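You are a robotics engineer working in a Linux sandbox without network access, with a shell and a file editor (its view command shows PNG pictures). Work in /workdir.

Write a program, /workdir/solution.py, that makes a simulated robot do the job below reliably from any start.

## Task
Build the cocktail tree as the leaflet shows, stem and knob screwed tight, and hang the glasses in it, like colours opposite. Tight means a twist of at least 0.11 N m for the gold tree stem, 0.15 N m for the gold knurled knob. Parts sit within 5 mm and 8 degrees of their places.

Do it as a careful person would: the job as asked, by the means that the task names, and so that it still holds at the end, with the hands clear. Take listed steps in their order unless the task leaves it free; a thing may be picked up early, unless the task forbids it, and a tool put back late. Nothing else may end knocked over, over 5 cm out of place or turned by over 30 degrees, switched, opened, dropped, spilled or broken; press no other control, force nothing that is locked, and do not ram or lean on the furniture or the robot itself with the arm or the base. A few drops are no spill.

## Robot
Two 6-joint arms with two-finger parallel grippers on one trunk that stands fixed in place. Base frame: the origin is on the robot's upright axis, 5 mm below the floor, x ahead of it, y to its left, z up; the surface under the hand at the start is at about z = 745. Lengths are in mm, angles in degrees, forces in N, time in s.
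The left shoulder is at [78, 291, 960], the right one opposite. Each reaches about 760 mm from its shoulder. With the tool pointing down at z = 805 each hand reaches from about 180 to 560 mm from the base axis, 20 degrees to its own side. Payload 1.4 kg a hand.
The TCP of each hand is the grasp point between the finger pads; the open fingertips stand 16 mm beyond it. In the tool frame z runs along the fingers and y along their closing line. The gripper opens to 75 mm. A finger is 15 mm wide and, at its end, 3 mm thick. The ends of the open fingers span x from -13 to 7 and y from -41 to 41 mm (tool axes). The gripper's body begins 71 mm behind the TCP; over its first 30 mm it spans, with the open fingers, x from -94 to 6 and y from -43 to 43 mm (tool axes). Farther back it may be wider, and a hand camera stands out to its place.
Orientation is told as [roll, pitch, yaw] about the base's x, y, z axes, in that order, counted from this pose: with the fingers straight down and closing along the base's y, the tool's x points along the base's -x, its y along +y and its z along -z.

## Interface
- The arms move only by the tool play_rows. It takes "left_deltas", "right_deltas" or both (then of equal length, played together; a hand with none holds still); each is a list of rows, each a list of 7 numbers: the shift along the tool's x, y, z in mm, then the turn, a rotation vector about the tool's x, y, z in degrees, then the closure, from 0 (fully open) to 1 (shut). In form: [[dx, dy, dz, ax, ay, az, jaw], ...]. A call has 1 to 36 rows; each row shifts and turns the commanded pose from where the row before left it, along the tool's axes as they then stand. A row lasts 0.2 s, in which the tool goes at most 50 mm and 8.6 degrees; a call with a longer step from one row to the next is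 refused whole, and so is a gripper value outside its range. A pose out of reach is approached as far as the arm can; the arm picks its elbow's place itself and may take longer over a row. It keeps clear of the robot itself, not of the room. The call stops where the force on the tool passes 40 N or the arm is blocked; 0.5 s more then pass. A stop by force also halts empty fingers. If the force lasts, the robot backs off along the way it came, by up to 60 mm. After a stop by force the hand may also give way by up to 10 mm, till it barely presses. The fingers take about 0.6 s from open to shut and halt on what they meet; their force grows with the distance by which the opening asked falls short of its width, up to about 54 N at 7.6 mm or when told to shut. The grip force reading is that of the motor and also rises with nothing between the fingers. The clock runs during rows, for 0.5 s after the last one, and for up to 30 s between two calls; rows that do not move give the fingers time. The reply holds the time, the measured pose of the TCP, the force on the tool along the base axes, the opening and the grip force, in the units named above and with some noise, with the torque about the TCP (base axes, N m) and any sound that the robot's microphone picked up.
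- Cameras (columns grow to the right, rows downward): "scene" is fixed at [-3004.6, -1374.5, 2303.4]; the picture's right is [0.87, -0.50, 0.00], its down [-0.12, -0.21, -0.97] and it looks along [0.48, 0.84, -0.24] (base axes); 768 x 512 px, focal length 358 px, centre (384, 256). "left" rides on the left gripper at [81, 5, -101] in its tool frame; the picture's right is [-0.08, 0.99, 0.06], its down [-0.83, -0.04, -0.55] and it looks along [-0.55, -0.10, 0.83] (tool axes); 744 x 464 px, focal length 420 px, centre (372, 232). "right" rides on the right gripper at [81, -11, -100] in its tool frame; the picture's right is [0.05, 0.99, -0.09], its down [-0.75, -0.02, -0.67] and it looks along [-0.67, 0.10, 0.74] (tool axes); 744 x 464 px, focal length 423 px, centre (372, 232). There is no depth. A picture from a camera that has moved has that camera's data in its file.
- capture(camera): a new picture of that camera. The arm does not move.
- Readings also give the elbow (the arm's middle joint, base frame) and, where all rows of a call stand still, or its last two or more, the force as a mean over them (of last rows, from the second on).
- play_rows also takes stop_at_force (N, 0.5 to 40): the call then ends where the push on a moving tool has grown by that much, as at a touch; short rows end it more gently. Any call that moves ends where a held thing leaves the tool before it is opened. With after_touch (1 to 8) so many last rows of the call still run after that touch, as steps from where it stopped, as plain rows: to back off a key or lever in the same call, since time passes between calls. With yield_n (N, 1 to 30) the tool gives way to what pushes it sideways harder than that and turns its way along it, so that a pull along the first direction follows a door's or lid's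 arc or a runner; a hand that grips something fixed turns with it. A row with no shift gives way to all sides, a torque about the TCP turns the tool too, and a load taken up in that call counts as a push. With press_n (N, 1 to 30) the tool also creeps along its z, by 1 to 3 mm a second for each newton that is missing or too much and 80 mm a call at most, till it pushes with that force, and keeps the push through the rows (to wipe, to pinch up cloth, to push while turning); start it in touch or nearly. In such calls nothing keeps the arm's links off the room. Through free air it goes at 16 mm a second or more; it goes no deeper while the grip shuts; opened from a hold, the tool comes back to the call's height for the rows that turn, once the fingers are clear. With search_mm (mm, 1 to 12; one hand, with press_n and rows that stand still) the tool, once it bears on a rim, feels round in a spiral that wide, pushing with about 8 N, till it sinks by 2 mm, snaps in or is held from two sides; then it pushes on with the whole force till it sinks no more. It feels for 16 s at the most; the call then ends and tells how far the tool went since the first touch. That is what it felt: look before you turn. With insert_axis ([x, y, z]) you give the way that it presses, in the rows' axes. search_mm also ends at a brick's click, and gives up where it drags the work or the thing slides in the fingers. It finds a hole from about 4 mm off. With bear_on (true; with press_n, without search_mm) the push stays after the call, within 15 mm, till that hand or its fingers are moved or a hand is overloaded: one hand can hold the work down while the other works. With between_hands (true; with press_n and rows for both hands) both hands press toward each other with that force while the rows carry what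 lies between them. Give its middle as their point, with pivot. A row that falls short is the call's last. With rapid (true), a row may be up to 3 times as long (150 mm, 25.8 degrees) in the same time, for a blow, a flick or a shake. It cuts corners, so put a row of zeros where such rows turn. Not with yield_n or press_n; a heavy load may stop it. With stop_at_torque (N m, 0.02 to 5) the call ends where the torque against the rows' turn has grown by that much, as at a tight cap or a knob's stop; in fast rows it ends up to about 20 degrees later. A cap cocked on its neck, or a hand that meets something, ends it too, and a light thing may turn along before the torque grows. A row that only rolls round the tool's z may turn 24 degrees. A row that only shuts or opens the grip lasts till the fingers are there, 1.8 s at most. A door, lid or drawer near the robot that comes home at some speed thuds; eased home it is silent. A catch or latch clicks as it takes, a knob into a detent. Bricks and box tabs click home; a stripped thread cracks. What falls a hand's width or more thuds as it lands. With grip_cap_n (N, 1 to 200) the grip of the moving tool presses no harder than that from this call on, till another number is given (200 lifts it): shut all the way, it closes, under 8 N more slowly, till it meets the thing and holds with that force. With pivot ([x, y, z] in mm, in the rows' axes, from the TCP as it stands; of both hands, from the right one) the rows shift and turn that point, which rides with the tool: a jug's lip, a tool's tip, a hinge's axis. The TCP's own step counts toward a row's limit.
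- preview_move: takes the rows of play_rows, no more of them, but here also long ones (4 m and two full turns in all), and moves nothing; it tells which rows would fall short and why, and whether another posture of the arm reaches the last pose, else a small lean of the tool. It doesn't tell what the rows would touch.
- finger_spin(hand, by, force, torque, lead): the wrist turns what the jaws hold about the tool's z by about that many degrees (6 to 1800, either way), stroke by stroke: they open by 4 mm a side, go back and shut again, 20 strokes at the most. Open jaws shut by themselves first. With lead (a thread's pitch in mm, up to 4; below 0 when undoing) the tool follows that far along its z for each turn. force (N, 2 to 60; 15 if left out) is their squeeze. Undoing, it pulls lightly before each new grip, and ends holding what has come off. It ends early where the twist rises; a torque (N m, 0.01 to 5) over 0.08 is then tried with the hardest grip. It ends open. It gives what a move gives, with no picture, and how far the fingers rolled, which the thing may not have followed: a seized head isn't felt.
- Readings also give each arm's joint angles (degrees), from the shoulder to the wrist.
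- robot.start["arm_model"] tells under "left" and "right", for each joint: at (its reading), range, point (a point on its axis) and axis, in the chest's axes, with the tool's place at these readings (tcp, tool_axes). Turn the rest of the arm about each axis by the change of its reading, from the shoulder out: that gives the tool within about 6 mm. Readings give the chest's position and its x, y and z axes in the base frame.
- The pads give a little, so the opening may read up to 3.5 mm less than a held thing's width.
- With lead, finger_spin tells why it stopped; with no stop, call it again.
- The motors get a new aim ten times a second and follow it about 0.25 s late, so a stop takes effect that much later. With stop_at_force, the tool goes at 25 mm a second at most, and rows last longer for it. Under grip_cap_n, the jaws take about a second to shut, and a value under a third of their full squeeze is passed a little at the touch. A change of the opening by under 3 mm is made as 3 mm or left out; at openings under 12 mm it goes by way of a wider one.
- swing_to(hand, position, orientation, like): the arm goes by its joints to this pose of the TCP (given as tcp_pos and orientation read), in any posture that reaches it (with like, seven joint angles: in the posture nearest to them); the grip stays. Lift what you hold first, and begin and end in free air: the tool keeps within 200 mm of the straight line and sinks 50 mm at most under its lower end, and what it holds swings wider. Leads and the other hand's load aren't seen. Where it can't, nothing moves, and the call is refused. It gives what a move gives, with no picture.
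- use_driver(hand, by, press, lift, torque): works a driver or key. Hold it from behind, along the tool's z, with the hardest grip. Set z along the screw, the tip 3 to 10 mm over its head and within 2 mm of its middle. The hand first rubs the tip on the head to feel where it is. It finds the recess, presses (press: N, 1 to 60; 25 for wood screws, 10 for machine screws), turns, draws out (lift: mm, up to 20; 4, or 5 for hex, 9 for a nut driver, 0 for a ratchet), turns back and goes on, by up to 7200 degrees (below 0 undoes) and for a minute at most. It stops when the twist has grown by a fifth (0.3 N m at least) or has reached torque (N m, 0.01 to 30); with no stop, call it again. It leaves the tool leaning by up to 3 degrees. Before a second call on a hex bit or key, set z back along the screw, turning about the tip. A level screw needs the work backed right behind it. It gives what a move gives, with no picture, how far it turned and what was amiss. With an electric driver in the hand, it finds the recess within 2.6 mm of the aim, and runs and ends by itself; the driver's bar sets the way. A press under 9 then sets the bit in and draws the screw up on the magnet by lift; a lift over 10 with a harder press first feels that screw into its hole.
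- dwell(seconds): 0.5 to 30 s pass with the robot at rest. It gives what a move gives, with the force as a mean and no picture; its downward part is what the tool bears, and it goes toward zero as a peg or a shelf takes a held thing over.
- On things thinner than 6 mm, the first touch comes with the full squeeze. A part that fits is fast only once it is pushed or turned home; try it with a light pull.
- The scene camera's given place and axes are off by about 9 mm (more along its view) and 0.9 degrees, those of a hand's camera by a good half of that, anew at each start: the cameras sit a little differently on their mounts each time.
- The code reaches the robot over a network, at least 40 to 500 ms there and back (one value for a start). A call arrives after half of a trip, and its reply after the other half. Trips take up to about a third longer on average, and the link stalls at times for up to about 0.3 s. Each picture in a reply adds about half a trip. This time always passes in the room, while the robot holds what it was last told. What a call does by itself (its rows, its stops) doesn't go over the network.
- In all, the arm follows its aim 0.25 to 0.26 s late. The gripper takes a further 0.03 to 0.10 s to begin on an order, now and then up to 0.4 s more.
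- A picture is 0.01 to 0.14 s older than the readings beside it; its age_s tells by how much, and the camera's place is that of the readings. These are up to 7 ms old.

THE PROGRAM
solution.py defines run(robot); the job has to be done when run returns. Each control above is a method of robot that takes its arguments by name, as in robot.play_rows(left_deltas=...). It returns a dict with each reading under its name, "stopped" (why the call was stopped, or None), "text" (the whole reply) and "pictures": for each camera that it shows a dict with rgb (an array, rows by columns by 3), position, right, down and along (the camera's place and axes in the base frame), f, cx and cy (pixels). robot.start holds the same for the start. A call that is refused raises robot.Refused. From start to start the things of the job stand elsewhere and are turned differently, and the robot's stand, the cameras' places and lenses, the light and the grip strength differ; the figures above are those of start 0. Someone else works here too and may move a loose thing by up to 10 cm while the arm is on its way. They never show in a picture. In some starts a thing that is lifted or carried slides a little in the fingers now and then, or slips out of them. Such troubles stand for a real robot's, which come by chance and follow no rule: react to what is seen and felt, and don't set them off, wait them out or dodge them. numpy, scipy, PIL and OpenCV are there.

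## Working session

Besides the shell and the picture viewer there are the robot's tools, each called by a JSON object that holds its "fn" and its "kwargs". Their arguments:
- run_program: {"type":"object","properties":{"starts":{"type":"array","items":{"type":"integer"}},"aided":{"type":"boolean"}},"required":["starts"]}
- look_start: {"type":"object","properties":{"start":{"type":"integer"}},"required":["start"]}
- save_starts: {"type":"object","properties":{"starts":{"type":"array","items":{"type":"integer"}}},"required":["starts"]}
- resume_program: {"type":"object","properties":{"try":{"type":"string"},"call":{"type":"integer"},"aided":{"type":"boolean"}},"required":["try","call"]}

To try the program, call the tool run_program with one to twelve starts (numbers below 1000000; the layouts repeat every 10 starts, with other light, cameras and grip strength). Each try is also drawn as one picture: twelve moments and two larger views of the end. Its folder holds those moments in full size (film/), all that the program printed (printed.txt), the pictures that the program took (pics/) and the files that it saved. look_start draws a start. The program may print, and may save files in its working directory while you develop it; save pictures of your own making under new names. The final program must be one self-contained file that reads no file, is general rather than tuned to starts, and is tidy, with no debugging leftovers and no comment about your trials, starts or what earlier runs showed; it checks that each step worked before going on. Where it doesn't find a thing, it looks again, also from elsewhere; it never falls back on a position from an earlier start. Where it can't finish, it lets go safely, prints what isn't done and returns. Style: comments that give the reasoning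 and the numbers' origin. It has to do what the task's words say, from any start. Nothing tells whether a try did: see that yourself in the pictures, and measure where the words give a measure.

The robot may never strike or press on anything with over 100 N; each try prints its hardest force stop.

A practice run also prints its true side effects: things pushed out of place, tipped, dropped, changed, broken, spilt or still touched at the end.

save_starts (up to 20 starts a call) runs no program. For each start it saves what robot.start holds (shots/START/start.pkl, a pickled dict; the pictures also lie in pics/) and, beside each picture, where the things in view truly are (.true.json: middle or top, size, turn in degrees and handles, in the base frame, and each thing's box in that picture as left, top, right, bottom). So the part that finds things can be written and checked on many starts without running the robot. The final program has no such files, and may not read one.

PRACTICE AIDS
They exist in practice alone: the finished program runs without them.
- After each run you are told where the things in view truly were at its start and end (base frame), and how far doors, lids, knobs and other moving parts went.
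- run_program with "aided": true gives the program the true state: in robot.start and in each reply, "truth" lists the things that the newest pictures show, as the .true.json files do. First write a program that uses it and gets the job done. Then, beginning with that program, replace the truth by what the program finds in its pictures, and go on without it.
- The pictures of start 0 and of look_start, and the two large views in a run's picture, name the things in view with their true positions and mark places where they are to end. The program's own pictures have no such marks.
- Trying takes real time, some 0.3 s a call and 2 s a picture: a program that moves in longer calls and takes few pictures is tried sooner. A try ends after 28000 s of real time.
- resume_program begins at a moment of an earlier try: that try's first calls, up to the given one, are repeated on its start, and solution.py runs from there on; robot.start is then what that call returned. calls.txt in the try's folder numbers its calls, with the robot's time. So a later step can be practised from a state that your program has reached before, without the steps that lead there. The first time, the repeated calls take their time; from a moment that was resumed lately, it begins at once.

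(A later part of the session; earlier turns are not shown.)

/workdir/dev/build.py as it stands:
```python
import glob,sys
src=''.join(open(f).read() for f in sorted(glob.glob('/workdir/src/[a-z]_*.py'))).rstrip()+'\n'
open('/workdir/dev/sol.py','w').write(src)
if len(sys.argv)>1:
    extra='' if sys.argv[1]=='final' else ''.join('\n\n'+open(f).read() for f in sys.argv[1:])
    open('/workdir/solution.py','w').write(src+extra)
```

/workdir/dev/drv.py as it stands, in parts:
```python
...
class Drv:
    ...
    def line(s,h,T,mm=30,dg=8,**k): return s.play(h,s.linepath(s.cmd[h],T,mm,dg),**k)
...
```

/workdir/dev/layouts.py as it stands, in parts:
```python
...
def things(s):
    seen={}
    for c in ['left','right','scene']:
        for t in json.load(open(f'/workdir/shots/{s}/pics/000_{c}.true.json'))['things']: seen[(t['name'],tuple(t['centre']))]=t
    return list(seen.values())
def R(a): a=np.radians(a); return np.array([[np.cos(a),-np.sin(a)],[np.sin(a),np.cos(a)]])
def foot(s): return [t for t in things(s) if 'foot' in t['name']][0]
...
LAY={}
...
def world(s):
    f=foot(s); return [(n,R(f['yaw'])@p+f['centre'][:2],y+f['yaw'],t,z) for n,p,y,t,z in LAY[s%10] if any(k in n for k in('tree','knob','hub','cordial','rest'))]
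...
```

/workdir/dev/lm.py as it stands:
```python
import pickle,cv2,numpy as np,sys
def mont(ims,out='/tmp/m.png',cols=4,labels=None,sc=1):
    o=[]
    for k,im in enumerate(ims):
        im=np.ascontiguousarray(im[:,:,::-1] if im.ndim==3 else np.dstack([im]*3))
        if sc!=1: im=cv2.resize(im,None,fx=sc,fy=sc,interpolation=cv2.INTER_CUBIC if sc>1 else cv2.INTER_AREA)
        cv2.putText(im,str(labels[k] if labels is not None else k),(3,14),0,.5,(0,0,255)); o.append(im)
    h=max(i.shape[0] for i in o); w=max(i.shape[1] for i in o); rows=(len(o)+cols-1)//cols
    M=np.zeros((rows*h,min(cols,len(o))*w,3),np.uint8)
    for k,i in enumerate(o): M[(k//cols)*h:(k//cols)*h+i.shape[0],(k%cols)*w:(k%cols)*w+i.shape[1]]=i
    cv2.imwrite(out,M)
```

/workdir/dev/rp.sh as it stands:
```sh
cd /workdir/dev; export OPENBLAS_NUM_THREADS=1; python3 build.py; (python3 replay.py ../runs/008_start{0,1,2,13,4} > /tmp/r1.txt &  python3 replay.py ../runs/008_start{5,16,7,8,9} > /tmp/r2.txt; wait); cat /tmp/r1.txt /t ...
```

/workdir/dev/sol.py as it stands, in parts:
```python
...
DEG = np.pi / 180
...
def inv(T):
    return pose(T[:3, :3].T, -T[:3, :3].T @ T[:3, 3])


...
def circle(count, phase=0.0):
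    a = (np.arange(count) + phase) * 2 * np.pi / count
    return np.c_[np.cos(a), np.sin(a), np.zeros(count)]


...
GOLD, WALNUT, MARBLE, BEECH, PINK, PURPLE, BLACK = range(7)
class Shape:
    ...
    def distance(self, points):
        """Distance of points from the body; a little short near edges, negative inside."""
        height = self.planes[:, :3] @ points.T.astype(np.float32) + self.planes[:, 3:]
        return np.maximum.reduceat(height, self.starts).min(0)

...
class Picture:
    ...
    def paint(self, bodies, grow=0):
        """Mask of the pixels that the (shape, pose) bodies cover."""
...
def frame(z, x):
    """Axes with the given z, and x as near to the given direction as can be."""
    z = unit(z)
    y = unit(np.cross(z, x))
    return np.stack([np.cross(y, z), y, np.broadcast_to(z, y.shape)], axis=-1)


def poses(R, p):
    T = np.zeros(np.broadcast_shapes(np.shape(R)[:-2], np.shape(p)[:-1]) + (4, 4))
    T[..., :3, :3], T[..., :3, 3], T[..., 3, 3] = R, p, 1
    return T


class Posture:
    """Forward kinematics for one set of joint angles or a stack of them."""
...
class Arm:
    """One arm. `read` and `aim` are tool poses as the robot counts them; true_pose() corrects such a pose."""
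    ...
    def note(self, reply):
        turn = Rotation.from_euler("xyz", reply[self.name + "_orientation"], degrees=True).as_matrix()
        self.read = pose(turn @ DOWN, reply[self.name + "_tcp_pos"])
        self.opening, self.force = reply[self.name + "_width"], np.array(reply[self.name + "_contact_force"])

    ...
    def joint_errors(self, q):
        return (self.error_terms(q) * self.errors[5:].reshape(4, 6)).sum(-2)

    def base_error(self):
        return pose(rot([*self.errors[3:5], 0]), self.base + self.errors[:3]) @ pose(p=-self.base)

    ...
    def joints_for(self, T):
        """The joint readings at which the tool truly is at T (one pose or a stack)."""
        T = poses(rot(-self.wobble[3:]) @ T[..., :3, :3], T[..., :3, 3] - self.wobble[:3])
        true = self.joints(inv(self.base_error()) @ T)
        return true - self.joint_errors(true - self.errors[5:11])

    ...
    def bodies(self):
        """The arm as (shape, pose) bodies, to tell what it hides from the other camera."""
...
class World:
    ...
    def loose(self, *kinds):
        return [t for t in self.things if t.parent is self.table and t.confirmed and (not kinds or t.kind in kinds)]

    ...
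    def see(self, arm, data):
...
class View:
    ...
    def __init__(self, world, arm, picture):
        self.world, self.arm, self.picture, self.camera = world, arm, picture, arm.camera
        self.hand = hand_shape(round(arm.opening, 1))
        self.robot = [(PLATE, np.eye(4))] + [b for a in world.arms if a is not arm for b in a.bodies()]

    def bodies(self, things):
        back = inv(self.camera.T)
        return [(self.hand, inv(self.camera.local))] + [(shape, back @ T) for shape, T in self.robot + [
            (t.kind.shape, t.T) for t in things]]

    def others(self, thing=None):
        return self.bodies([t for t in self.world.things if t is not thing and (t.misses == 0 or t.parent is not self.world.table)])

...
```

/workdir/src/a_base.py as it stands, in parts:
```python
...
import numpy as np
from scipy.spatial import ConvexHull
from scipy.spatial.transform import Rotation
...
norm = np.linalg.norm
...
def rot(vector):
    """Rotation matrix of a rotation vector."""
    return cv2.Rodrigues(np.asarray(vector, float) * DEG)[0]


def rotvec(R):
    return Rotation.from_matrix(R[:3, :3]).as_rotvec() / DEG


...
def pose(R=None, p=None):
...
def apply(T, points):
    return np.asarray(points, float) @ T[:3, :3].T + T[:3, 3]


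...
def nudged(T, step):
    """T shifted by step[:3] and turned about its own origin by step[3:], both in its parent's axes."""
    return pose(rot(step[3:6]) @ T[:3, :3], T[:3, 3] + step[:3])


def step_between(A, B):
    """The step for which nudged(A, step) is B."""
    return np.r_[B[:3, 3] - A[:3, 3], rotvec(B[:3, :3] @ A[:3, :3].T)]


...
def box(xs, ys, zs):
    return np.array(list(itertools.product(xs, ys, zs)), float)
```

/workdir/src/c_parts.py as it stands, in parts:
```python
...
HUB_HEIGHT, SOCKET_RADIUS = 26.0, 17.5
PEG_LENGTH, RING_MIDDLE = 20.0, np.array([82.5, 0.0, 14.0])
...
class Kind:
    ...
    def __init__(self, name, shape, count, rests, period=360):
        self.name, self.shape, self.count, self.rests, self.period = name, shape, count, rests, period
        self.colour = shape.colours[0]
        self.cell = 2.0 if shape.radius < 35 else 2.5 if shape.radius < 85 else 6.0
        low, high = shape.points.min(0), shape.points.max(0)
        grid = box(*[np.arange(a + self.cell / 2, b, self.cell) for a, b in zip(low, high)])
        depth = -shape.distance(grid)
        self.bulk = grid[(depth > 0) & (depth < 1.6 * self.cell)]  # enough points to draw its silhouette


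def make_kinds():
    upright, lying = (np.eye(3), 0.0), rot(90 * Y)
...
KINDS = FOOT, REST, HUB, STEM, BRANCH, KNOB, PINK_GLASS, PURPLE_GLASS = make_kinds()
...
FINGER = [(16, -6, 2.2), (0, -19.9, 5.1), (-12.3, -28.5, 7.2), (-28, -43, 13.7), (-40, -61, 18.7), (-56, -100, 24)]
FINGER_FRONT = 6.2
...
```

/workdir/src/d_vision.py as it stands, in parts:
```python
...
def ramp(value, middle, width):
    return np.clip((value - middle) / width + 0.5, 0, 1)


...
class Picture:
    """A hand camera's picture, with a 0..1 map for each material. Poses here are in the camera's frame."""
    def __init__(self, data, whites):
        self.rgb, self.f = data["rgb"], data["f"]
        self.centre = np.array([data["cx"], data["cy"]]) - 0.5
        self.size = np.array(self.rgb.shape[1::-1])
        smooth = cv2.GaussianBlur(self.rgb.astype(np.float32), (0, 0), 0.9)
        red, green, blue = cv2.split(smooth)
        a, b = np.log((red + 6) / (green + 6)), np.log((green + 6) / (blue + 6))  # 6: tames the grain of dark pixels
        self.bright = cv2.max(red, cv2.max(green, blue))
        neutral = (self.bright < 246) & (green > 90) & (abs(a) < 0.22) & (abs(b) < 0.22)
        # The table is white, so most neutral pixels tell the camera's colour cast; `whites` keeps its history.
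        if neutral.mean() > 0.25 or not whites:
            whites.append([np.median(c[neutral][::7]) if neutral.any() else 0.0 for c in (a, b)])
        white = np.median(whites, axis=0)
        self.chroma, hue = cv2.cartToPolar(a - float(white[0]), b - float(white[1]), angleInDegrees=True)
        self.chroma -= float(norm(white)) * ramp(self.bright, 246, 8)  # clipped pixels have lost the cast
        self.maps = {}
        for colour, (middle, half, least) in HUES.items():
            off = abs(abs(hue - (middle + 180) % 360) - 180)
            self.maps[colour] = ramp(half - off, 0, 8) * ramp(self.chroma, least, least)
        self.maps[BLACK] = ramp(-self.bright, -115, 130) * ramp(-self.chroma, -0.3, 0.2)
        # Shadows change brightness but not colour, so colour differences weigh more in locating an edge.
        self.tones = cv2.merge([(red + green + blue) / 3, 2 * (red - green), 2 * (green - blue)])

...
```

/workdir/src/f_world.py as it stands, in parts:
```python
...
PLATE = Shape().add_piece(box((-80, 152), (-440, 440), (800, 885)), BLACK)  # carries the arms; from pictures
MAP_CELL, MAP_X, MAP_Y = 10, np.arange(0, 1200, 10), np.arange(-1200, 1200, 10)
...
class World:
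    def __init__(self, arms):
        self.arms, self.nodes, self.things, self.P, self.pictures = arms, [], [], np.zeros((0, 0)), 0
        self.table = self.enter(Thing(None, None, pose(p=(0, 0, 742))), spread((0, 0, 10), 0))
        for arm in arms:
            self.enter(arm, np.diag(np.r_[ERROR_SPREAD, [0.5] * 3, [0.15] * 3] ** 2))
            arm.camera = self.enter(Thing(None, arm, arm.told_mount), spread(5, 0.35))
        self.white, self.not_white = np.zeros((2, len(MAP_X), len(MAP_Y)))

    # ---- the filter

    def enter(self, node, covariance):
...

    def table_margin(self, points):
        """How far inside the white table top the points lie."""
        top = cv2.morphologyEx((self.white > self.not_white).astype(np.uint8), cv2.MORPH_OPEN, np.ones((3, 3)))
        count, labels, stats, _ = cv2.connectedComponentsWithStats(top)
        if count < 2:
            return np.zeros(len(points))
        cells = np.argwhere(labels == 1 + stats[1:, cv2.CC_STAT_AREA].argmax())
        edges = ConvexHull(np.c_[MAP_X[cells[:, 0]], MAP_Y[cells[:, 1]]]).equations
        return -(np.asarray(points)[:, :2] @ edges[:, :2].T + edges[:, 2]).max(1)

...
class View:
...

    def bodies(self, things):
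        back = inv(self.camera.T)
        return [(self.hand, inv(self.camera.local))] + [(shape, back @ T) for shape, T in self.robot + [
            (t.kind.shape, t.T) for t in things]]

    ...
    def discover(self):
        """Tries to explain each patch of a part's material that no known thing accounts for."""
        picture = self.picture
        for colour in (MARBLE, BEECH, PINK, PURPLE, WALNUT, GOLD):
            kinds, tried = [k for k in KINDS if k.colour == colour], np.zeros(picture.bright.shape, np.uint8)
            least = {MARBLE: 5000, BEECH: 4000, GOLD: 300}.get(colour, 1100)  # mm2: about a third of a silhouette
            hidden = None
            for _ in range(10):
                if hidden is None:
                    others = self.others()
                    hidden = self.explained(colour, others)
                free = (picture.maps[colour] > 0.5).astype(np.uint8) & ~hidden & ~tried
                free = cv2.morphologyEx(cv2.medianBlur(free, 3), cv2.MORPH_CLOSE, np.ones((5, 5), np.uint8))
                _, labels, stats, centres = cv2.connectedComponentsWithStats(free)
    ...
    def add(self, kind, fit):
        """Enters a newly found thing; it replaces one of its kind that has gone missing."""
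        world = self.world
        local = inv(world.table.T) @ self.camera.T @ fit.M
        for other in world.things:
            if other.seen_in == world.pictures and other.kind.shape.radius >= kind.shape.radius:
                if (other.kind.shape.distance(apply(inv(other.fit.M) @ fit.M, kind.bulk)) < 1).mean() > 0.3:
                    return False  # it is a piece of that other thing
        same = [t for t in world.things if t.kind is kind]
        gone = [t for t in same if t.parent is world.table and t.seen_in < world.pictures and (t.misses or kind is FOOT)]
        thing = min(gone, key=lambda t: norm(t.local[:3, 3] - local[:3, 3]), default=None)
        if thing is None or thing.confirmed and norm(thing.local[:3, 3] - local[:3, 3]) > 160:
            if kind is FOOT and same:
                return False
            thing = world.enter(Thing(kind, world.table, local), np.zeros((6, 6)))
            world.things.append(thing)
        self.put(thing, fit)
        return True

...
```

```bash
cd /workdir/dev; python3 - <<'E'
import pickle
from lm import mont
a=pickle.load(open('/tmp/ims13.pkl','rb'));b=pickle.load(open('/tmp/ims4.pkl','rb'))
mont([a[i] for i in (0,1,7,8,12,13,14,15)]+[b[i] for i in (0,2,3,4)],cols=4,sc=.55)
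E
```

```text
(no output)
```

View /tmp/m.png

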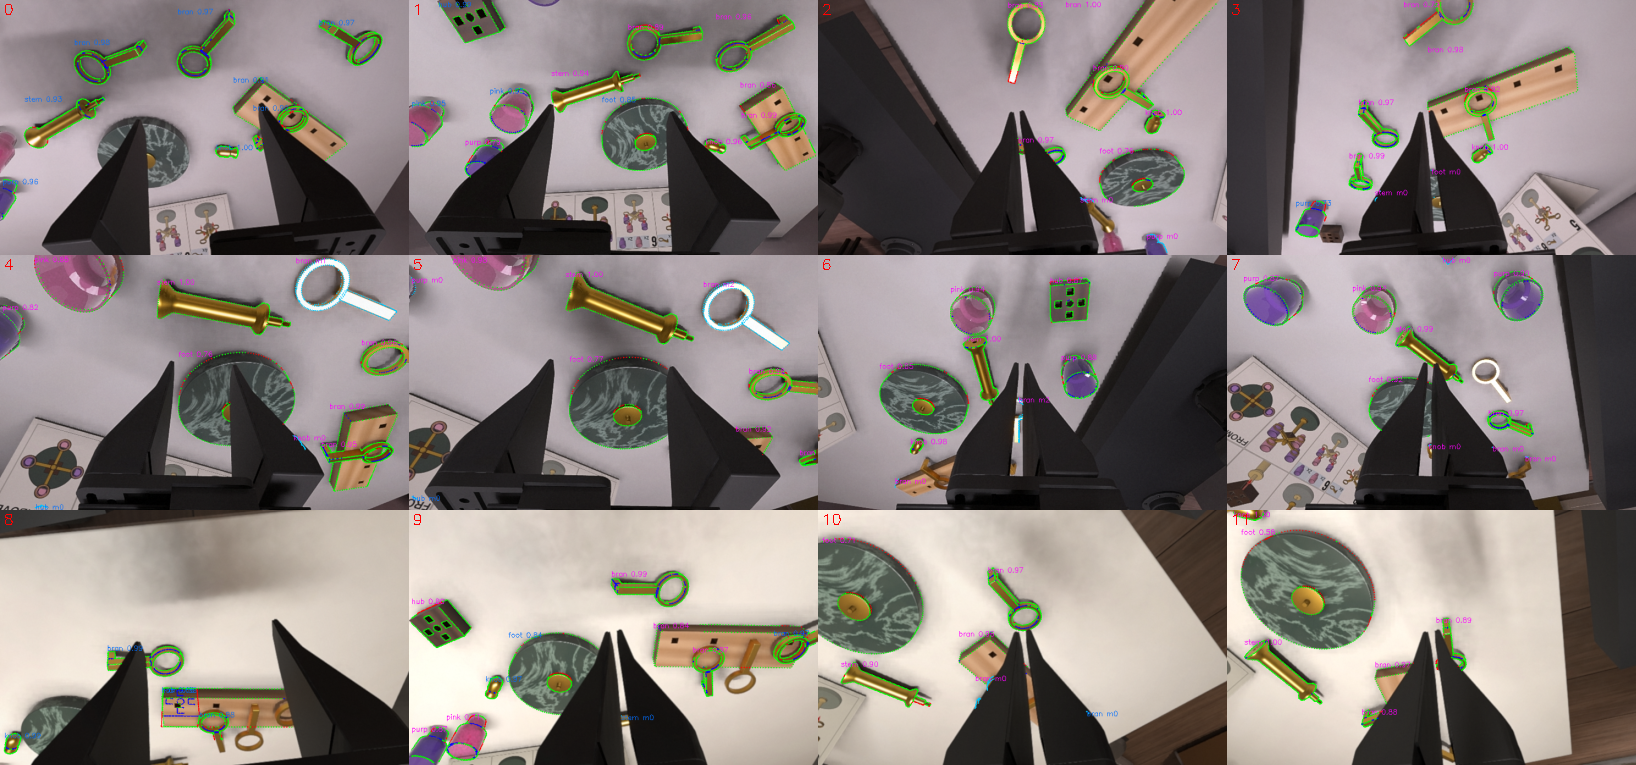

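```bash
cd /workdir/dev; export OPENBLAS_NUM_THREADS=1; cat > hues.py <<'E'
import sol as S, sys, pickle, numpy as np
from sol import *
np.set_printoptions(precision=2,suppress=True,linewidth=200)
acc={}
for r in sys.argv[1:]:
    D=pickle.load(open(r+'/log.pkl','rb'))
    arms={h:Arm(h,D['start']) for h in('left','right')}; w=World(list(arms.values()))
    for l in D['log']:
        for a in arms.values(): a.note(l['r'])
        v=w.see(arms[l['h']],l['pic']); p=v.picture
        sm=cv2.GaussianBlur(p.rgb.astype(np.float32),(0,0),.9)+6; wh=np.median(v.arm.whites,axis=0)
        a=np.log(sm[...,0]/sm[...,1])-wh[0]; b=np.log(sm[...,1]/sm[...,2])-wh[1]
        for t in w.things:
            if t.seen_in==w.pictures and t.confirmed and t.kind in(BRANCH,REST,HUB,STEM,KNOB) and t.fit.support>.7:
                m=cv2.erode(p.paint([(t.kind.shape,t.fit.M)]),np.ones((3,3),np.uint8))&~p.paint([o for o in v.others(t) if o[0] is not REST.shape],4)
                if m.sum()>50:
                    i=np.random.choice(int(m.sum()),300); acc.setdefault(t.kind.colour,[]).append(np.c_[a[m>0],b[m>0]][i])
im=np.zeros((700,500,3),np.uint8)
for c,ch in((GOLD,1),(BEECH,2),(WALNUT,0)):
    P=np.vstack(acc[c]); H,_,_=np.histogram2d(-P[:,1],P[:,0],bins=(175,125),range=((-1.55,.2),(-.25,1.0)))
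    im[...,ch]=cv2.resize(np.clip(np.log1p(H*2e5/len(P))*45,0,255).astype(np.uint8),(500,700),interpolation=0)
for x in np.arange(0,1,.2): cv2.line(im,(int(100+400*x),0),(int(100+400*x),700),(70,70,70))
for y in np.arange(0,1.5,.2): cv2.line(im,(0,int(620-400*y)),(500,int(620-400*y)),(70,70,70))
cv2.line(im,(100,620),(int(100+600*np.cos(62*DEG)),int(620-600*np.sin(62*DEG))),(255,255,255))
cv2.imwrite('/tmp/m.png',im)
E
python3 hues.py ../runs/008_start{0,2,4,8,9,13,16}
```

```text
(no output)
```

View /tmp/m.png

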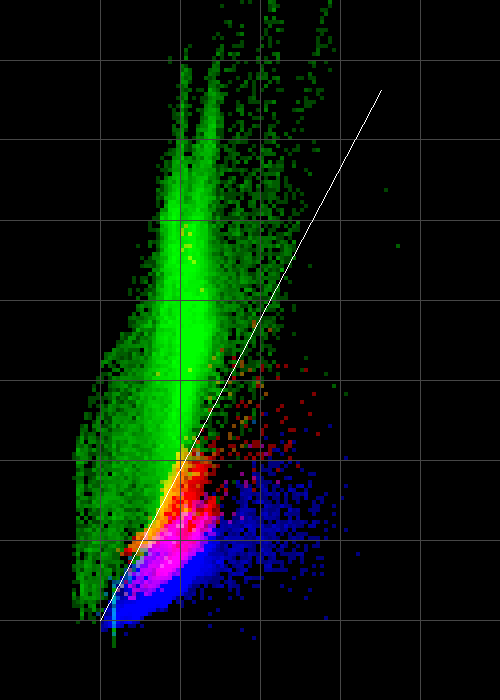

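```bash
cd /workdir/dev; export OPENBLAS_NUM_THREADS=1; python3 - <<'E'
p='/workdir/src/d_vision.py'; s=open(p).read()
s=s.replace('''        self.maps[BLACK] = ramp(''','''        # Flat gold faces mirror the lamps: in full they are whiter than the table, in part as pale as the beech.
        dimmest = cv2.min(red, cv2.min(green, blue))
        above = dimmest - cv2.resize(cv2.medianBlur(dimmest[::4, ::4].astype(np.uint8), 41), tuple(self.size))
        glare = ramp(dimmest, 235, 10) * ramp(above, 22, 14) * ramp(-above, -110, 20)
        self.maps[GOLD] = np.maximum(self.maps[GOLD], glare)
        self.pale_gold = ramp(12 - abs(hue - 63), 0, 6) * ramp(self.chroma, 0.22, 0.16)
        self.maps[BLACK] = ramp(''')
open(p,'w').write(s)
p='/workdir/src/f_world.py'; s=open(p).read()
s=s.replace('''if a is not arm for b in a.bodies()]
''','''if a is not arm for b in a.bodies()]
        if world.loose(REST):
            beech = picture.paint([(REST.shape, inv(self.camera.T) @ t.T) for t in world.loose(REST)], 10)
            picture.maps[GOLD] = np.maximum(picture.maps[GOLD], picture.pale_gold * (1 - beech))
''')
open(p,'w').write(s)
E
python3 build.py; python3 - <<'E'
import pickle,numpy as np,cv2
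from sol import *
from lm import mont
o=[]
for s,i in((4,0),(13,10),(0,0)):
    D=pickle.load(open(f'../runs/008_start{s}/log.pkl','rb')); p=Picture(D['log'][i]['pic'],[])
    o+=[p.rgb,(np.dstack([p.maps[BEECH],p.maps[GOLD],p.pale_gold])*255).astype(np.uint8)]
mont(o,cols=2,sc=.75)
E
bash rp.sh | sed 's/\] .*MISSING/ MISSING/'
```

```text
0 24s z0.2 [0.6 3.4 MISSING [] EXTRA ['knob[903. 437. 756.]', 'knob[925. 340. 756.]']
1 19s z1.2 [6.5 1.1 MISSING [] EXTRA []
2 45s z2.6 [4.6 1.4 MISSING [] EXTRA []
13 15s z-0.5 [ 1.3 10.  MISSING [] EXTRA ['hub[1085. -231.  750.]']
4 32s z-4.5 [0.4 1.  MISSING [('gold tree branch', array([548., 534.]))] EXTRA ['branch[863.  94. 766.]']
5 14s z1.8 [10.6  0.6 MISSING [] EXTRA []
16 14s z2.7 [-3.8  4.5 MISSING [] EXTRA ['branch[861. 174. 753.]']
7 30s z-0.0 [ 7.1 -7.6 MISSING [] EXTRA ['knob[728.  40. 755.]']
8 19s z2.0 [ 4.8 -3.1 MISSING [] EXTRA ['branch[1028.    9.  756.]', 'branch[839. 205. 757.]']
9 16s z3.0 [ 5.7 -2.6 MISSING [] EXTRA ['branch[ 830. -160.  733.]', 'branch[854. -39. 748.]']
```

View /tmp/m.png

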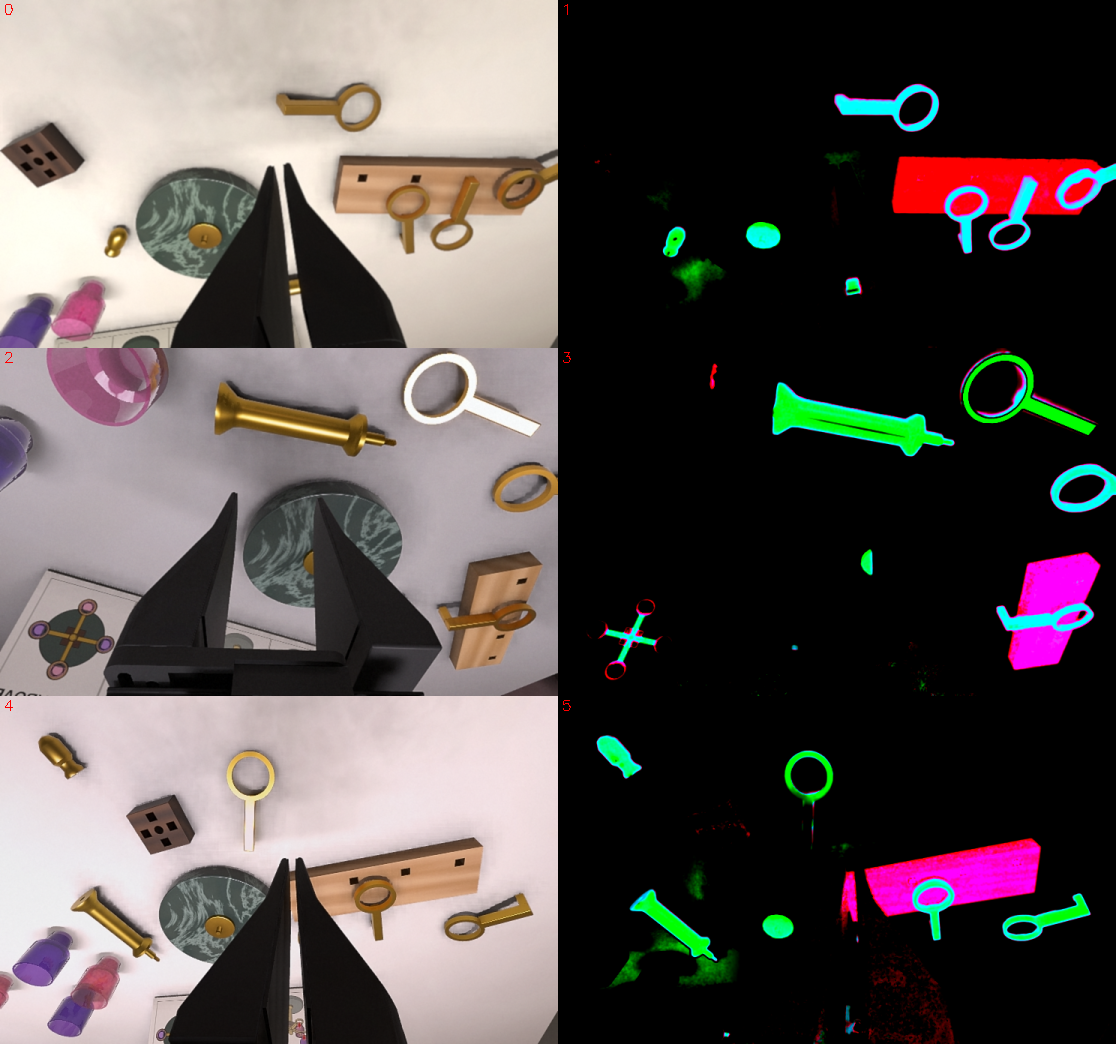

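```bash
cd /workdir/dev; export OPENBLAS_NUM_THREADS=1; python3 - <<'E'
import re
p='/workdir/src/d_vision.py'; s=open(p).read()
i=s.index("        # Flat gold faces mirror"); j=s.index("        self.maps[BLACK] = ramp(")
s=s[:i]+'''        # A flat gold face that mirrors a lamp is white, and whiter than the table.
        dimmest = cv2.min(red, cv2.min(green, blue))
        glare = ramp(dimmest, max(232.0, float(np.percentile(dimmest[::6, ::6], 92)) + 22), 10)
        self.maps[GOLD] = np.maximum(self.maps[GOLD], cv2.dilate(glare, np.ones((3, 3), np.uint8)))
'''+s[j:]
open(p,'w').write(s)
p='/workdir/src/f_world.py'; s=open(p).read()
i=s.index("        if world.loose(REST):"); j=s.index("\n    def bodies(self, things)")
s=s[:i]+s[j:]
s=s.replace('''            if other.seen_in == world.pictures and other.kind.shape.radius >= kind.shape.radius:
''','''            alike = other.kind.colour == kind.colour or (other.kind, kind) == (REST, HUB)  # its end grain is dark
            if alike and other.seen_in == world.pictures and other.kind.shape.radius >= kind.shape.radius:
''')
open(p,'w').write(s)
E
bash rp.sh | sed 's/\] .*MISSING/ MISSING/'
```

```text
0 13s z0.0 [1.3 3.5 MISSING [] EXTRA []
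1 12s z1.2 [6.4 0.4 MISSING [] EXTRA []
2 15s z2.7 [4.5 1.3 MISSING [] EXTRA []
13 17s z-1.0 [ 1.9 10.5 MISSING [] EXTRA ['hub[1087. -229.  749.]', 'branch[ 835. -265.  752.]', 'branch[ 816. -247.  759.]']
4 10s z-3.8 [0.7 1.2 MISSING [] EXTRA ['branch[874. 353. 763.]']
5 13s z1.7 [11.5  0.4 MISSING [] EXTRA []
16 12s z2.5 [-3.6  4.4 MISSING [] EXTRA []
7 11s z0.0 [  6.3 -10.6 MISSING [] EXTRA ['knob[727.  39. 755.]']
8 18s z2.1 [ 4.5 -3.  MISSING [] EXTRA ['branch[1040.  -13.  753.]', 'branch[870.  86. 714.]']
9 17s z3.0 [ 5.6 -1.6 MISSING [] EXTRA ['branch[ 839. -153.  729.]']
```

```bash
cd /workdir/dev; python3 - <<'E'
import layouts as L, numpy as np, cv2
print([t for t in L.things(0) if 'leaf' in t['name']])
print({n for k in L.LAY for n,*_ in L.LAY[k]})
ims=[]
seen=[]
for s in sorted(L.S,key=lambda s:(s%10,s)):
    try: f=L.foot(s)
    except IndexError: continue
    key=(s%10,np.array(f['centre'][:2]))
    m=[k for k in seen if k[0]==key[0] and np.linalg.norm(k[1]-key[1])<45]
    if m: m[0][2].append(s); continue
    seen.append((*key,[s]))
for _,_,ss in seen:
    s=ss[0]; f=L.foot(s)
    im=np.full((220,310,3),255,np.uint8); P=lambda p:(int(155-p[1]/5),int(215-p[0]/5))
    for y in(300,-300):
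        cv2.circle(im,P((60,y)),80,(200,255,200)); cv2.circle(im,P((60,y)),145,(200,200,255))
    for n,p,y,t,z in L.LAY[s%10]:
        p=L.R(f['yaw'])@p+f['centre'][:2]; y+=f['yaw']; d=L.R(y)@[1,0]
        if 'foot' in n: cv2.circle(im,P(p),18,(0,120,0),-1)
        elif 'rest' in n: cv2.fillConvexPoly(im,np.array([P(p+L.R(y)@c) for c in((125,37),(-125,37),(-125,-37),(125,-37))]),(150,200,240))
    for n,p,y,t,z in L.LAY[s%10]:
        p=L.R(f['yaw'])@p+f['centre'][:2]; y+=f['yaw']; d=L.R(y)@[1,0]
        if 'foot' in n or 'rest' in n: pass
        elif 'tree branch' in n: cv2.line(im,P(p-57*d),P(p+5*d),(0,130,200),2); cv2.circle(im,P(p+30*d),5,(0,130,200))
        elif 'tree stem' in n: cv2.arrowedLine(im,P(p-78*d),P(p+78*d),(0,0,0),2)
        elif 'knurled' in n: cv2.arrowedLine(im,P(p-25*d),P(p+25*d),(0,0,255),1,tipLength=.5)
        elif 'hub' in n: cv2.circle(im,P(p),7,(30,50,90),-1)
        elif 'cordial' in n: cv2.circle(im,P(p),6,(220,80,220),-1)
        elif 'leaf' in n: cv2.polylines(im,[np.array([P(p+L.R(y)@c) for c in((210,100),(-210,100),(-210,-100),(210,-100))])],True,(255,0,0))
        else: cv2.circle(im,P(p),3,(120,120,120),-1)
    cv2.putText(im,' '.join(map(str,ss)),(2,12),0,.45,(0,0,0)); im[0]=0; im[:,0]=0; ims.append(im[...,::-1])
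from lm import mont
mont(ims,cols=6,labels=['']*99)
E
```

```text
[]
{'pink cordial glass', 'beech branch rest', 'gold tree stem', 'gold tree branch', 'purple cordial glass', 'marble tree foot', 'gold knurled knob', 'wooden muddler', 'walnut hub', 'gold shaker tin', 'small bitters bottle'}
```

View /tmp/m.png

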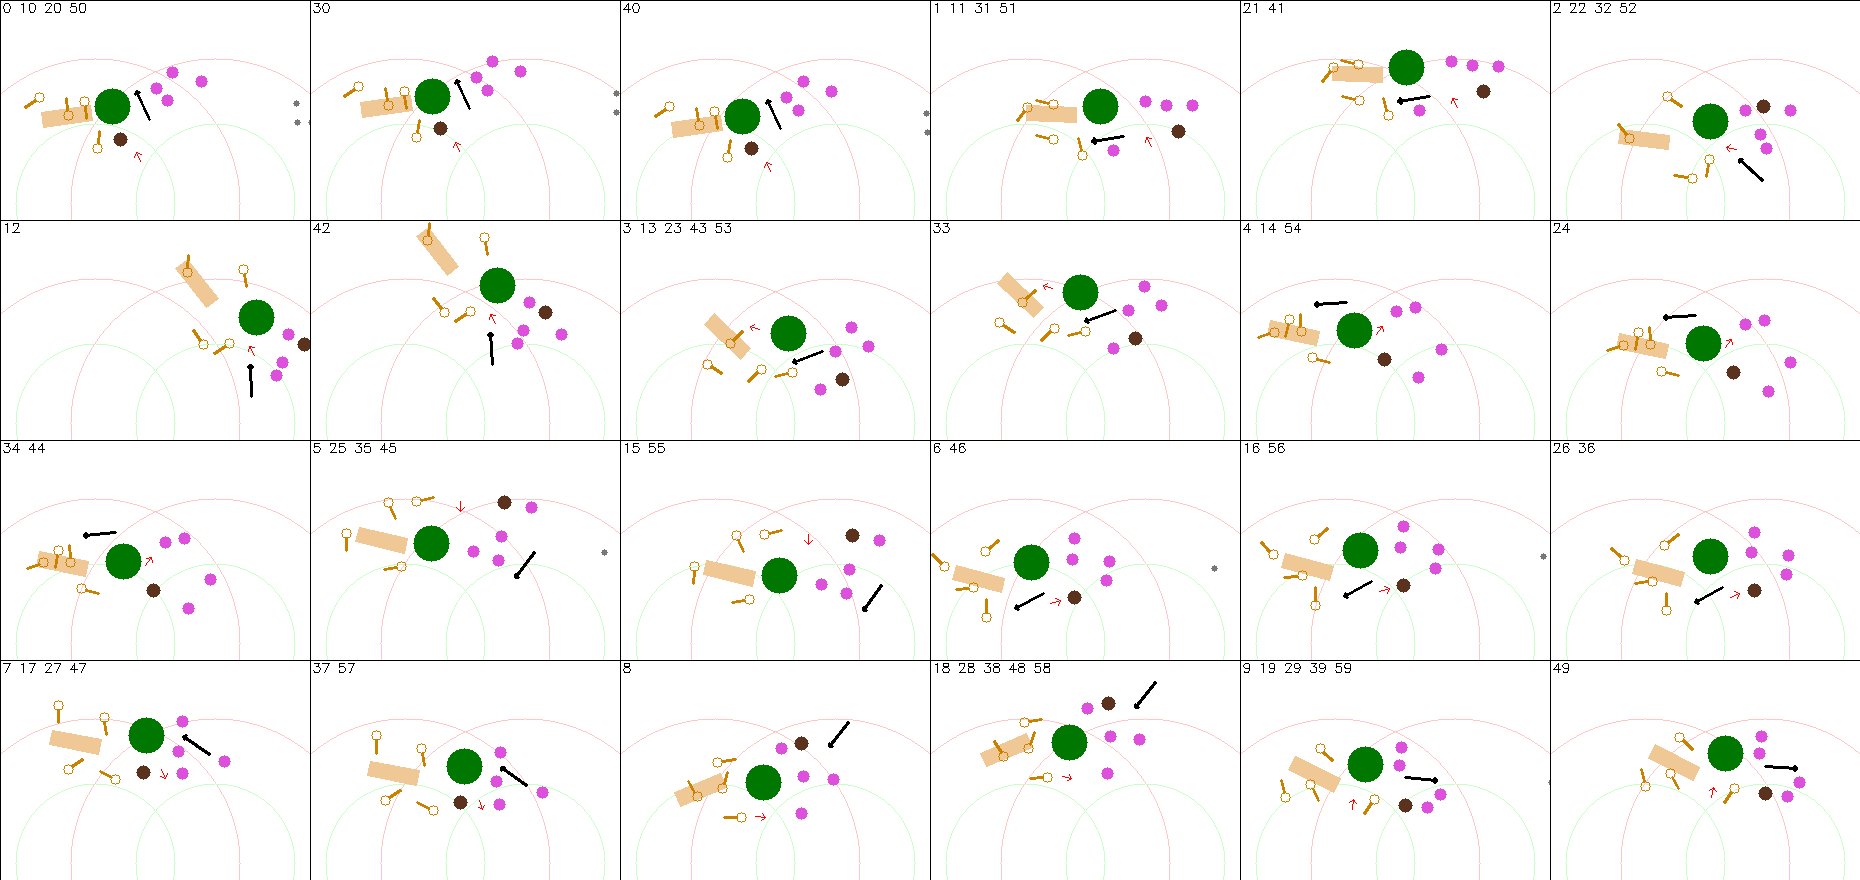

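```bash
cd /workdir; cat > src/g_motion.py <<'E'
# ======================================================================================================
# Moving without touching anything
# ======================================================================================================

TRAVEL_MARGIN = 18.0  # the soft joints cut corners and trail by about a centimetre
LEVER = np.array([7, 7, 6, 4, 3, 1.5])  # about the mm that the hand moves for a degree of each joint


class Trouble(Exception):
    """A step did not go as planned. The caller looks again and plans anew."""


@functools.lru_cache(maxsize=64)
def hand_spheres(opening):
    """Rows of (x, y, z, radius) in the tool frame that cover the fingers, the gripper's body and the camera."""
    zs, backs, thicks = np.array(FINGER[::-1]).T
    rows = []
    for z in (15, 10, 5, -1, -8, -16, -24, -32, -40, -48):
        back, thick = np.interp(z, zs, backs), np.interp(z, zs, thicks)
        for t in np.linspace(0, 1, 2 + int((FINGER_FRONT - back) / 11)):
            r = (thick + t * (min(thick, 3) - thick)) / 2
            x = FINGER_FRONT - r + t * (back - FINGER_FRONT + 2 * r)
            rows += [(x, side * (opening / 2 + r), z, r + 0.04 * (15 - z)) for side in (-1, 1)]
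    half = max(43.0, opening / 2 + 20)
    rows += [(*p, 8) for p in box(np.linspace(-94, 2, 6), np.linspace(5 - half, half - 5, 5), [-62])]
    rows += [(*p, 26) for p in box((-76, -12), (-20, 20), [-92])]
    rows += [(-44, 0, -130, 38), (30, 0, -118, 14), (60, 0, -118, 14), (90, -8, -110, 20), (90, 8, -110, 20)]
    return np.array(rows)


def reach_cost(joints):
    """0 well inside the joints' ranges, rising toward their ends and a straight elbow; inf beyond them."""
    low = JOINT_LOW + [0, 0, FOREARM_BEND + 6, 0, 0, 0]
    margin = np.nan_to_num(np.minimum(joints - low, JOINT_HIGH - joints), nan=-1.0)
    return np.where(margin.min(-1) < 2, np.inf, (np.clip(1 - margin / [15, 15, 35, 10, 25, 20], 0, 1) ** 2).sum(-1))


class Obstacles:
    """What one arm has to keep clear of, as things stand now."""

    def __init__(self, world, arm, leave_out=(), other_arm=True):
        self.arm, self.height, self.fence = arm, world.height, world.fence
        self.bodies = [(t.kind.shape, t.T, 0) for t in world.things if t not in leave_out and t is not arm.held]
        self.bodies.append((PLATE, np.eye(4), 15))
        if other_arm:
            self.bodies += [(*body, 30) for a in world.arms if a is not arm for body in a.bodies()]

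    def of_spheres(self, centres, radii):
        """The least gap (up to 30) for each row of sphere centres."""
        gap = np.minimum(centres[..., 2] - self.height - radii, 30.0)
        if len(self.fence):  # the leaflet leans back from somewhere behind the parts
            beyond = (centres[..., :2] @ self.fence[:, :2].T + self.fence[:, 2]).max(-1)
            gap = np.minimum(gap, (centres[..., 2] - self.height) / 2 - beyond - radii)
        radii = np.broadcast_to(radii, gap.shape)
        low, high = centres.min((0, 1)), centres.max((0, 1))
        for shape, T, pad in self.bodies:
            middle, bound = apply(T, shape.middle), shape.radius + pad + 30
            if norm(middle - np.clip(middle, low, high)) < bound + 50:
                near = np.nonzero(((centres - middle) ** 2).sum(-1) < (bound + radii) ** 2)
                if len(near[0]):
                    gap[near] = np.minimum(gap[near], shape.distance(apply(inv(T), centres[near])) - radii[near] - pad)
        return gap.min(1)

    def of_hand(self, tools, spheres):
        return self.of_spheres(spheres[:, :3] @ tools[:, :3, :3].transpose(0, 2, 1) + tools[:, None, :3, 3],
                               spheres[:, 3])

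    def of_links(self, posture):
        centres = [posture.elbow + t * (posture.wrist - posture.elbow) for t in (0, 0.25, 0.5, 0.75, 1)]
        centres += [posture.knuckle, posture.knuckle - 65 * posture.under]
        return self.of_spheres(np.stack(centres, axis=1), np.array([55, 50, 45, 45, 45, 40, 40.0]))

    def of_postures(self, joints, opening=None):
        """The least gap of the whole arm and its load for each set of joint readings."""
        arm = self.arm
        posture = Posture(arm, joints + arm.joint_errors(joints))
        spheres = hand_spheres(round(max(arm.opening, 75 * (1 - arm.jaw)) if opening is None else opening))
        if arm.held:
            skin = apply(arm.held.local, arm.held.kind.skin)
            spheres = np.vstack([spheres, np.c_[skin, np.full(len(skin), 2.0)]])
        tools = arm.base_error() @ posture.tool
        own_base = norm(apply(tools[:, None], spheres[::6, :3])[..., :2] - arm.base[:2], axis=-1).min(1) - 110
        return np.minimum.reduce([self.of_hand(tools, spheres), self.of_links(posture), own_base])

    def route(self, start, goal):
        """Via points in joint space from start to goal: the shortest free path through a small road map."""
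        raised = [np.clip(q + [0, -lift, bend, 0, 0, 0], JOINT_LOW + 2, JOINT_HIGH - 2) for q in (start, goal)
                  for lift, bend in ((8, 0), (18, 0), (30, 10), (45, 15), (15, 15), (35, 35))]
        drawn = np.random.default_rng(0).uniform([-40, -45, 50, 20, 60, -40], [40, 25, 120, 85, 120, 40], (40, 6))
        drawn[:, [0, 5]] += np.linspace(start, goal, 40)[:, [0, 5]]
        nodes = np.vstack([start, goal, raised, drawn])
        gaps = self.of_postures(nodes)
        keep = np.isfinite(reach_cost(nodes)) & (gaps > TRAVEL_MARGIN) | (np.arange(len(nodes)) < 2)
        nodes, gaps = nodes[keep], gaps[keep]
        length = norm((nodes[:, None] - nodes) * LEVER, axis=-1)
        cost, free = length + 40, set()
        while True:
            total, before = dijkstra(cost, indices=1, return_predecessors=True)
            if np.isinf(total[0]):
                raise Trouble(f"the {self.arm.name} arm finds no free way")
            path = [0]
            while path[-1] != 1:
                path.append(before[path[-1]])
            for i, j in zip(path, path[1:]):
                if (i, j) not in free:
                    t = np.linspace(0, 1, 3 + int(length[i, j] / 18))
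                    # An end may lie close to something; the way then has to draw away from it.
                    needed = np.minimum(gaps[i] + 0.12 * length[i, j] * t, gaps[j] + 0.12 * length[i, j] * (1 - t)) - 2
                    if (self.of_postures(nodes[i] + np.outer(t, nodes[j] - nodes[i]))
                            < np.minimum(needed, TRAVEL_MARGIN)).any():
                        cost[i, j] = cost[j, i] = np.inf
                        break
                    free.add((i, j))
            else:
                return nodes[path]


def paced(tools, speed):
    """Picks rows from a fine sequence of tool poses: `speed` mm and 8 degrees a row at most, eased at both ends."""
    shift = norm(np.diff(tools[:, :3, 3], axis=0), axis=1)
    turn = norm(np.diff(tools[:, :3, :3], axis=0), axis=(1, 2)) / 2 ** 0.5 / DEG
    progress = np.r_[0, np.cumsum(np.maximum(shift / speed, turn / 7.6))]
    steps = np.r_[0.5, np.ones(max(0, int(np.ceil(progress[-1] - 1.3)))), 0.55, 0.25]
    marks = np.cumsum(steps) * progress[-1] / steps.sum()
    return [*tools[np.searchsorted(progress, marks[:-1])], tools[-1]]


class Rig:
    """The robot's controls, in terms of true poses."""

    def __init__(self, robot):
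        self.robot = robot
        self.arms = [Arm(name, robot.start) for name in ("left", "right")]
        self.world = World(self.arms)

    def other(self, arm):
        return self.arms[arm is self.arms[0]]

    def call(self, control, **arguments):
        try:
            reply = getattr(self.robot, control)(**arguments)
        except self.robot.Refused as refusal:
            raise Trouble(f"{control} was refused: {refusal}") from None
        for arm in self.arms:
            arm.note(reply)
        return reply

    def look(self, arm):
        return self.world.see(arm, self.robot.capture(camera=arm.name)["pictures"][arm.name])

    def play(self, arm, aims, **options):
        """Sends the commanded pose through the aims, one a row. Returns the last reply."""
        for first in range(0, len(aims), 36):
            chunk = aims[first:first + 36]
            steps = [inv(a) @ b for a, b in zip([arm.aim, *chunk], chunk)]
            rows = [[*map(float, step[:3, 3]), *map(float, rotvec(step)), float(arm.jaw)] for step in steps]
            reply = self.call("play_rows", **{arm.name + "_deltas": rows}, **options)
            # Stops and pressing move the commanded pose by themselves; the reading is then the best guess at it.
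            arm.aim = arm.read if reply["stopped"] or "press_n" in options else chunk[-1]
            if reply["stopped"]:
                break
        return reply

    def freely(self, arm, aims):
        stopped = self.play(arm, aims)["stopped"]
        if stopped:
            raise Trouble(f"the {arm.name} arm was stopped on its way: {stopped}")

    def travel(self, arm, joints):
        """Goes to the joint readings through free air."""
        vias = Obstacles(self.world, arm).route(arm.joints(arm.read), joints)
        vias[0] = np.nan_to_num(arm.joints(arm.aim) - vias[0]) + vias[0]
        fine = np.vstack([np.linspace(a, b, 2 + int(norm((b - a) * LEVER) * 2)) for a, b in zip(vias, vias[1:])])
        self.freely(arm, paced(Posture(arm, fine).tool, 32 if arm.held else 45))

    def line(self, arm, T, speed):
        """Rows that take the tool straight to the true pose T, allowing for its present lag behind the aim."""
        joints = arm.joints_for(T)
        if np.isnan(joints).any():
            raise Trouble(f"a pose is out of the {arm.name} arm's reach")
        step = step_between(arm.read, Posture(arm, joints).tool)
        count = int(max(norm(step[:3]) / speed, norm(step[3:]) / 6)) + 1
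        return [nudged(arm.aim, step * (k + 1) / count) for k in range(count)]

    def move(self, arm, T, speed=15, within=np.inf):
        """Goes straight to T, and repeats what is left of the way until friction leaves less than `within`."""
        for _ in range(4):
            self.freely(arm, self.line(arm, T, speed))
            if norm(step_between(arm.T, T) * [1, 1, 1, 0.7, 0.7, 0.7]) < within:
                break

    def open(self, arm, opening):
        arm.jaw = 1 - min(opening, 75) / 75
        return self.play(arm, [arm.aim])

    def shut(self, arm, force):
        arm.jaw = 1.0
        return self.play(arm, [arm.aim] * 2, grip_cap_n=force)


E
cat > src/h_plan.py <<'E'
# ======================================================================================================
# Grasps
# ======================================================================================================

BACK_OFF, LIFT = 38.0, 30.0  # far enough for the fingertips to clear a part, and for a peg to clear its hole
FINGER_ROOM = 7.0  # each finger passes the part at this distance


class Grasps:
    """The ways to hold a kind of part: tool poses in its frame, for each way and each of its symmetries."""

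    def __init__(self, symmetries, force):
        self.symmetries, self.force, self.ways = np.array([pose(R) for R in symmetries]), force, []

    def add(self, point, closing, width, pitches, depths, cost, role="", start=-Z):
        """Pinches `point` along `closing`, `depths` beyond the TCP, with the tool pitched from `start`."""
        for pitch, depth in itertools.product(pitches, depths):
            approach = rot(pitch * closing) @ start
            R = np.c_[np.cross(closing, approach), closing, approach]
            # Near their tips the fingers hold less surely.
            self.ways.append((pose(R, point - R @ [-1, 0, depth]), width, cost + 0.01 * max(depth, 0) ** 2, role))
        tools, self.width, self.cost, self.role = map(np.array, zip(*self.ways))
        self.tools = self.symmetries @ tools[:, None]
        self.opening = np.minimum(75, np.round(self.width + 2 * FINGER_ROOM))
        return self


def make_grasps():
    """Roles: "seat" may put the part in its place, "spin" holds it along its axis, "" only moves it about."""
    turns = [rot(a * Z) for a in range(0, 360, 15)]
    all_round, slanted = range(0, 360, 15), [s * a for s in (-1, 1) for a in (30, 36, 42, 46, 50, 55, 60)]
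    across = [s * a for s in (-1, 1) for a in (70, 80, 90, 100, 110, 120, 128, 135)]
    glass = Grasps(turns, 12).add(Z * 55, Y, 56, range(-70, 71, 10), [0], 0, "seat")
    hub = Grasps([rot(a * Z) @ rot(b * X) for a in range(0, 360, 90) for b in (0, 180)], 25)
    hub.symmetries[1::2, 2, 3] = HUB_HEIGHT
    hub.add(Z * HUB_HEIGHT / 2, Y, 56, range(-90, 90, 9), [3, 6, 9], 0, "seat")
    stem = Grasps(turns, 200).add(Z * 58, Y, 22.2, slanted + across, [0, 4, 8], 0)  # at its centre of mass
    knob = Grasps(turns, 30).add(Z * 29, Y, 22.2, slanted + across, [4, 7.5, 10], 0)
    for pitch in (-6, -3, 0, 3, 6):
        stem.add(Z * 119, Y, 36, [pitch], [4], abs(pitch) / 3, "spin")
        knob.add(Z * 28, Y, 22.2, [pitch], [6], abs(pitch) / 3, "spin")
    branch = Grasps([np.eye(3)], 200)
    for side in (-1, 1):
        for x, cost in ((1, 1.5), (14, 0.4), (26, 0), (40, 0.5)):
            branch.add(np.array([x, 0, 7]), side * Y, 11, all_round, [2, 6, 10.5], cost, "seat")
        for x in (25, 42):
            branch.add(np.array([x, 0, 7]), side * Z, 14, all_round, [6, 10], 0.5, start=Y)
        for a in (45, 67, 90, 113, 135):
            branch.add(RING_MIDDLE - 4 * Z, side * rot(a * Z) @ X, 53.2, all_round, [6, 10], 1.2)
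    foot = Grasps(turns, 200).add(Z * 36, Y, 8, range(-50, 51, 10), [10, 12], 0)
    return {PINK_GLASS: glass, PURPLE_GLASS: glass, HUB: hub, STEM: stem, KNOB: knob, BRANCH: branch, FOOT: foot}


GRASPS = make_grasps()


def squared_up(kind, T):
    """A round part's pose with its y axis level, so that one of its grasps closes level too."""
    if kind.shape.is_round and abs(T[2, 2]) < 0.9:
        return pose(frame(T[:3, 2], Z), T[:3, 3])
    return T


def backed_off(tools, by=BACK_OFF):
    return tools @ pose(p=-by * Z)


def grasp_costs(obstacles, kind, T, allowed=True, thorough=True):
    """Cost of each (way, symmetry) of taking a part at T, or of leaving it there; inf where that cannot be done."""
    arm, grasps = obstacles.arm, GRASPS[kind]
    tools = T @ grasps.tools
    cost = np.full(tools.shape[:2], np.inf)
    index = np.nonzero(np.reshape(allowed, (-1, 1)) & (tools[..., 2, 2] < -0.2))
    tools, way = tools[index], index[0]
    stack = np.stack([tools, backed_off(tools, 0.7 * BACK_OFF), pose(p=0.7 * LIFT * Z) @ tools])
    joints = arm.joints_for(stack)
    found = reach_cost(joints).mean(0) * 3 + 2 * tools[:, 2, 1] ** 2 + 0.6 * (1 + tools[:, 2, 2])
    for opening in set(grasps.opening[way]):
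        some = np.isfinite(found) & (grasps.opening[way] == opening)
        if some.any():
            wide, narrow = hand_spheres(opening), hand_spheres(round(grasps.width[way][some][0]))
            gap = np.minimum(obstacles.of_hand(tools[some], np.vstack([wide, narrow[:24], wide[:24] - [0, 0, 20, 0]])),
                             obstacles.of_links(Posture(arm, joints[0, some])))
            found[some] += np.where(gap < 1, np.inf, 2 / np.maximum(gap, 1))
    cost[index] = found
    return cost


E
python3 - <<'E'
p='/workdir/src/a_base.py'; s=open(p).read()
s=s.replace("from scipy.spatial import ConvexHull","from scipy.sparse.csgraph import dijkstra\nfrom scipy.spatial import ConvexHull")
open(p,'w').write(s)
p='/workdir/src/g_motion.py'; s=open(p).read()
s=s.replace('''        own_base = norm(apply(tools[:, None], spheres[::6, :3])[..., :2] - arm.base[:2], axis=-1).min(1) - 110
''','''        own_base = norm(carried(tools, spheres[::-6, :3])[..., :2] - arm.base[:2], axis=-1).min(1) - 100
''').replace('''        return self.of_spheres(spheres[:, :3] @ tools[:, :3, :3].transpose(0, 2, 1) + tools[:, None, :3, 3],
                               spheres[:, 3])''','''        return self.of_spheres(carried(tools, spheres[:, :3]), spheres[:, 3])''').replace('''def reach_cost(''','''def carried(stack, points):
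    """The points as each pose of a stack places them."""
    return points @ stack[:, :3, :3].transpose(0, 2, 1) + stack[:, None, :3, 3]


def reach_cost(''')
open(p,'w').write(s)
p='/workdir/src/c_parts.py'; s=open(p).read()
s=s.replace('''  # enough points to draw its silhouette
''','''  # enough points to draw its silhouette
        both = np.vstack([shape.points, self.bulk[:0 if self.cell > 3 else None]])
        self.skin = both[np.unique(both // 11, axis=0, return_index=True)[1]]  # and to keep it clear of others
''')
open(p,'w').write(s)
p='/workdir/src/f_world.py'; s=open(p).read()
s=s.replace('''len(MAP_X), len(MAP_Y)))

    # ---- the filter''','''len(MAP_X), len(MAP_Y)))
        self.fence = np.zeros((0, 3))  # lines on the table beyond which the arms keep high

    # ---- the filter''')
s=s.replace('''    def table_margin(self, points):''','''    def lacking(self):
        """The kinds of which not every piece is accounted for."""
        sure = [t.kind for t in self.things if t.confirmed and (t.parent is not self.table or not t.misses)]
        return [kind for kind in KINDS if sure.count(kind) < kind.count]

    def table_margin(self, points):''')
s=s.replace('''            least = {MARBLE: 5000''','''            if not set(kinds) & set(self.world.lacking()):
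                continue
            least = {MARBLE: 5000''')
open(p,'w').write(s)
E
cat runs/007_start6/calls.txt | cut -c1-220 | head -12; ls runs/007_start6; ls runs/007_start6/pics | head -4
```

```text
1 2.9 s play_rows
2 4.8 s play_rows
3 8.1 s play_rows
4 9.0 s play_rows
5 10.2 s dwell
6 10.4 s capture
7 12.6 s play_rows
8 13.8 s dwell
9 14.1 s capture
10 16.1 s play_rows
11 17.4 s dwell
12 17.5 s capture
calls.txt
film
film.png
log.pkl
pics
printed.txt
solution.py
000_left.json
000_left.png
000_right.json
000_right.png
```

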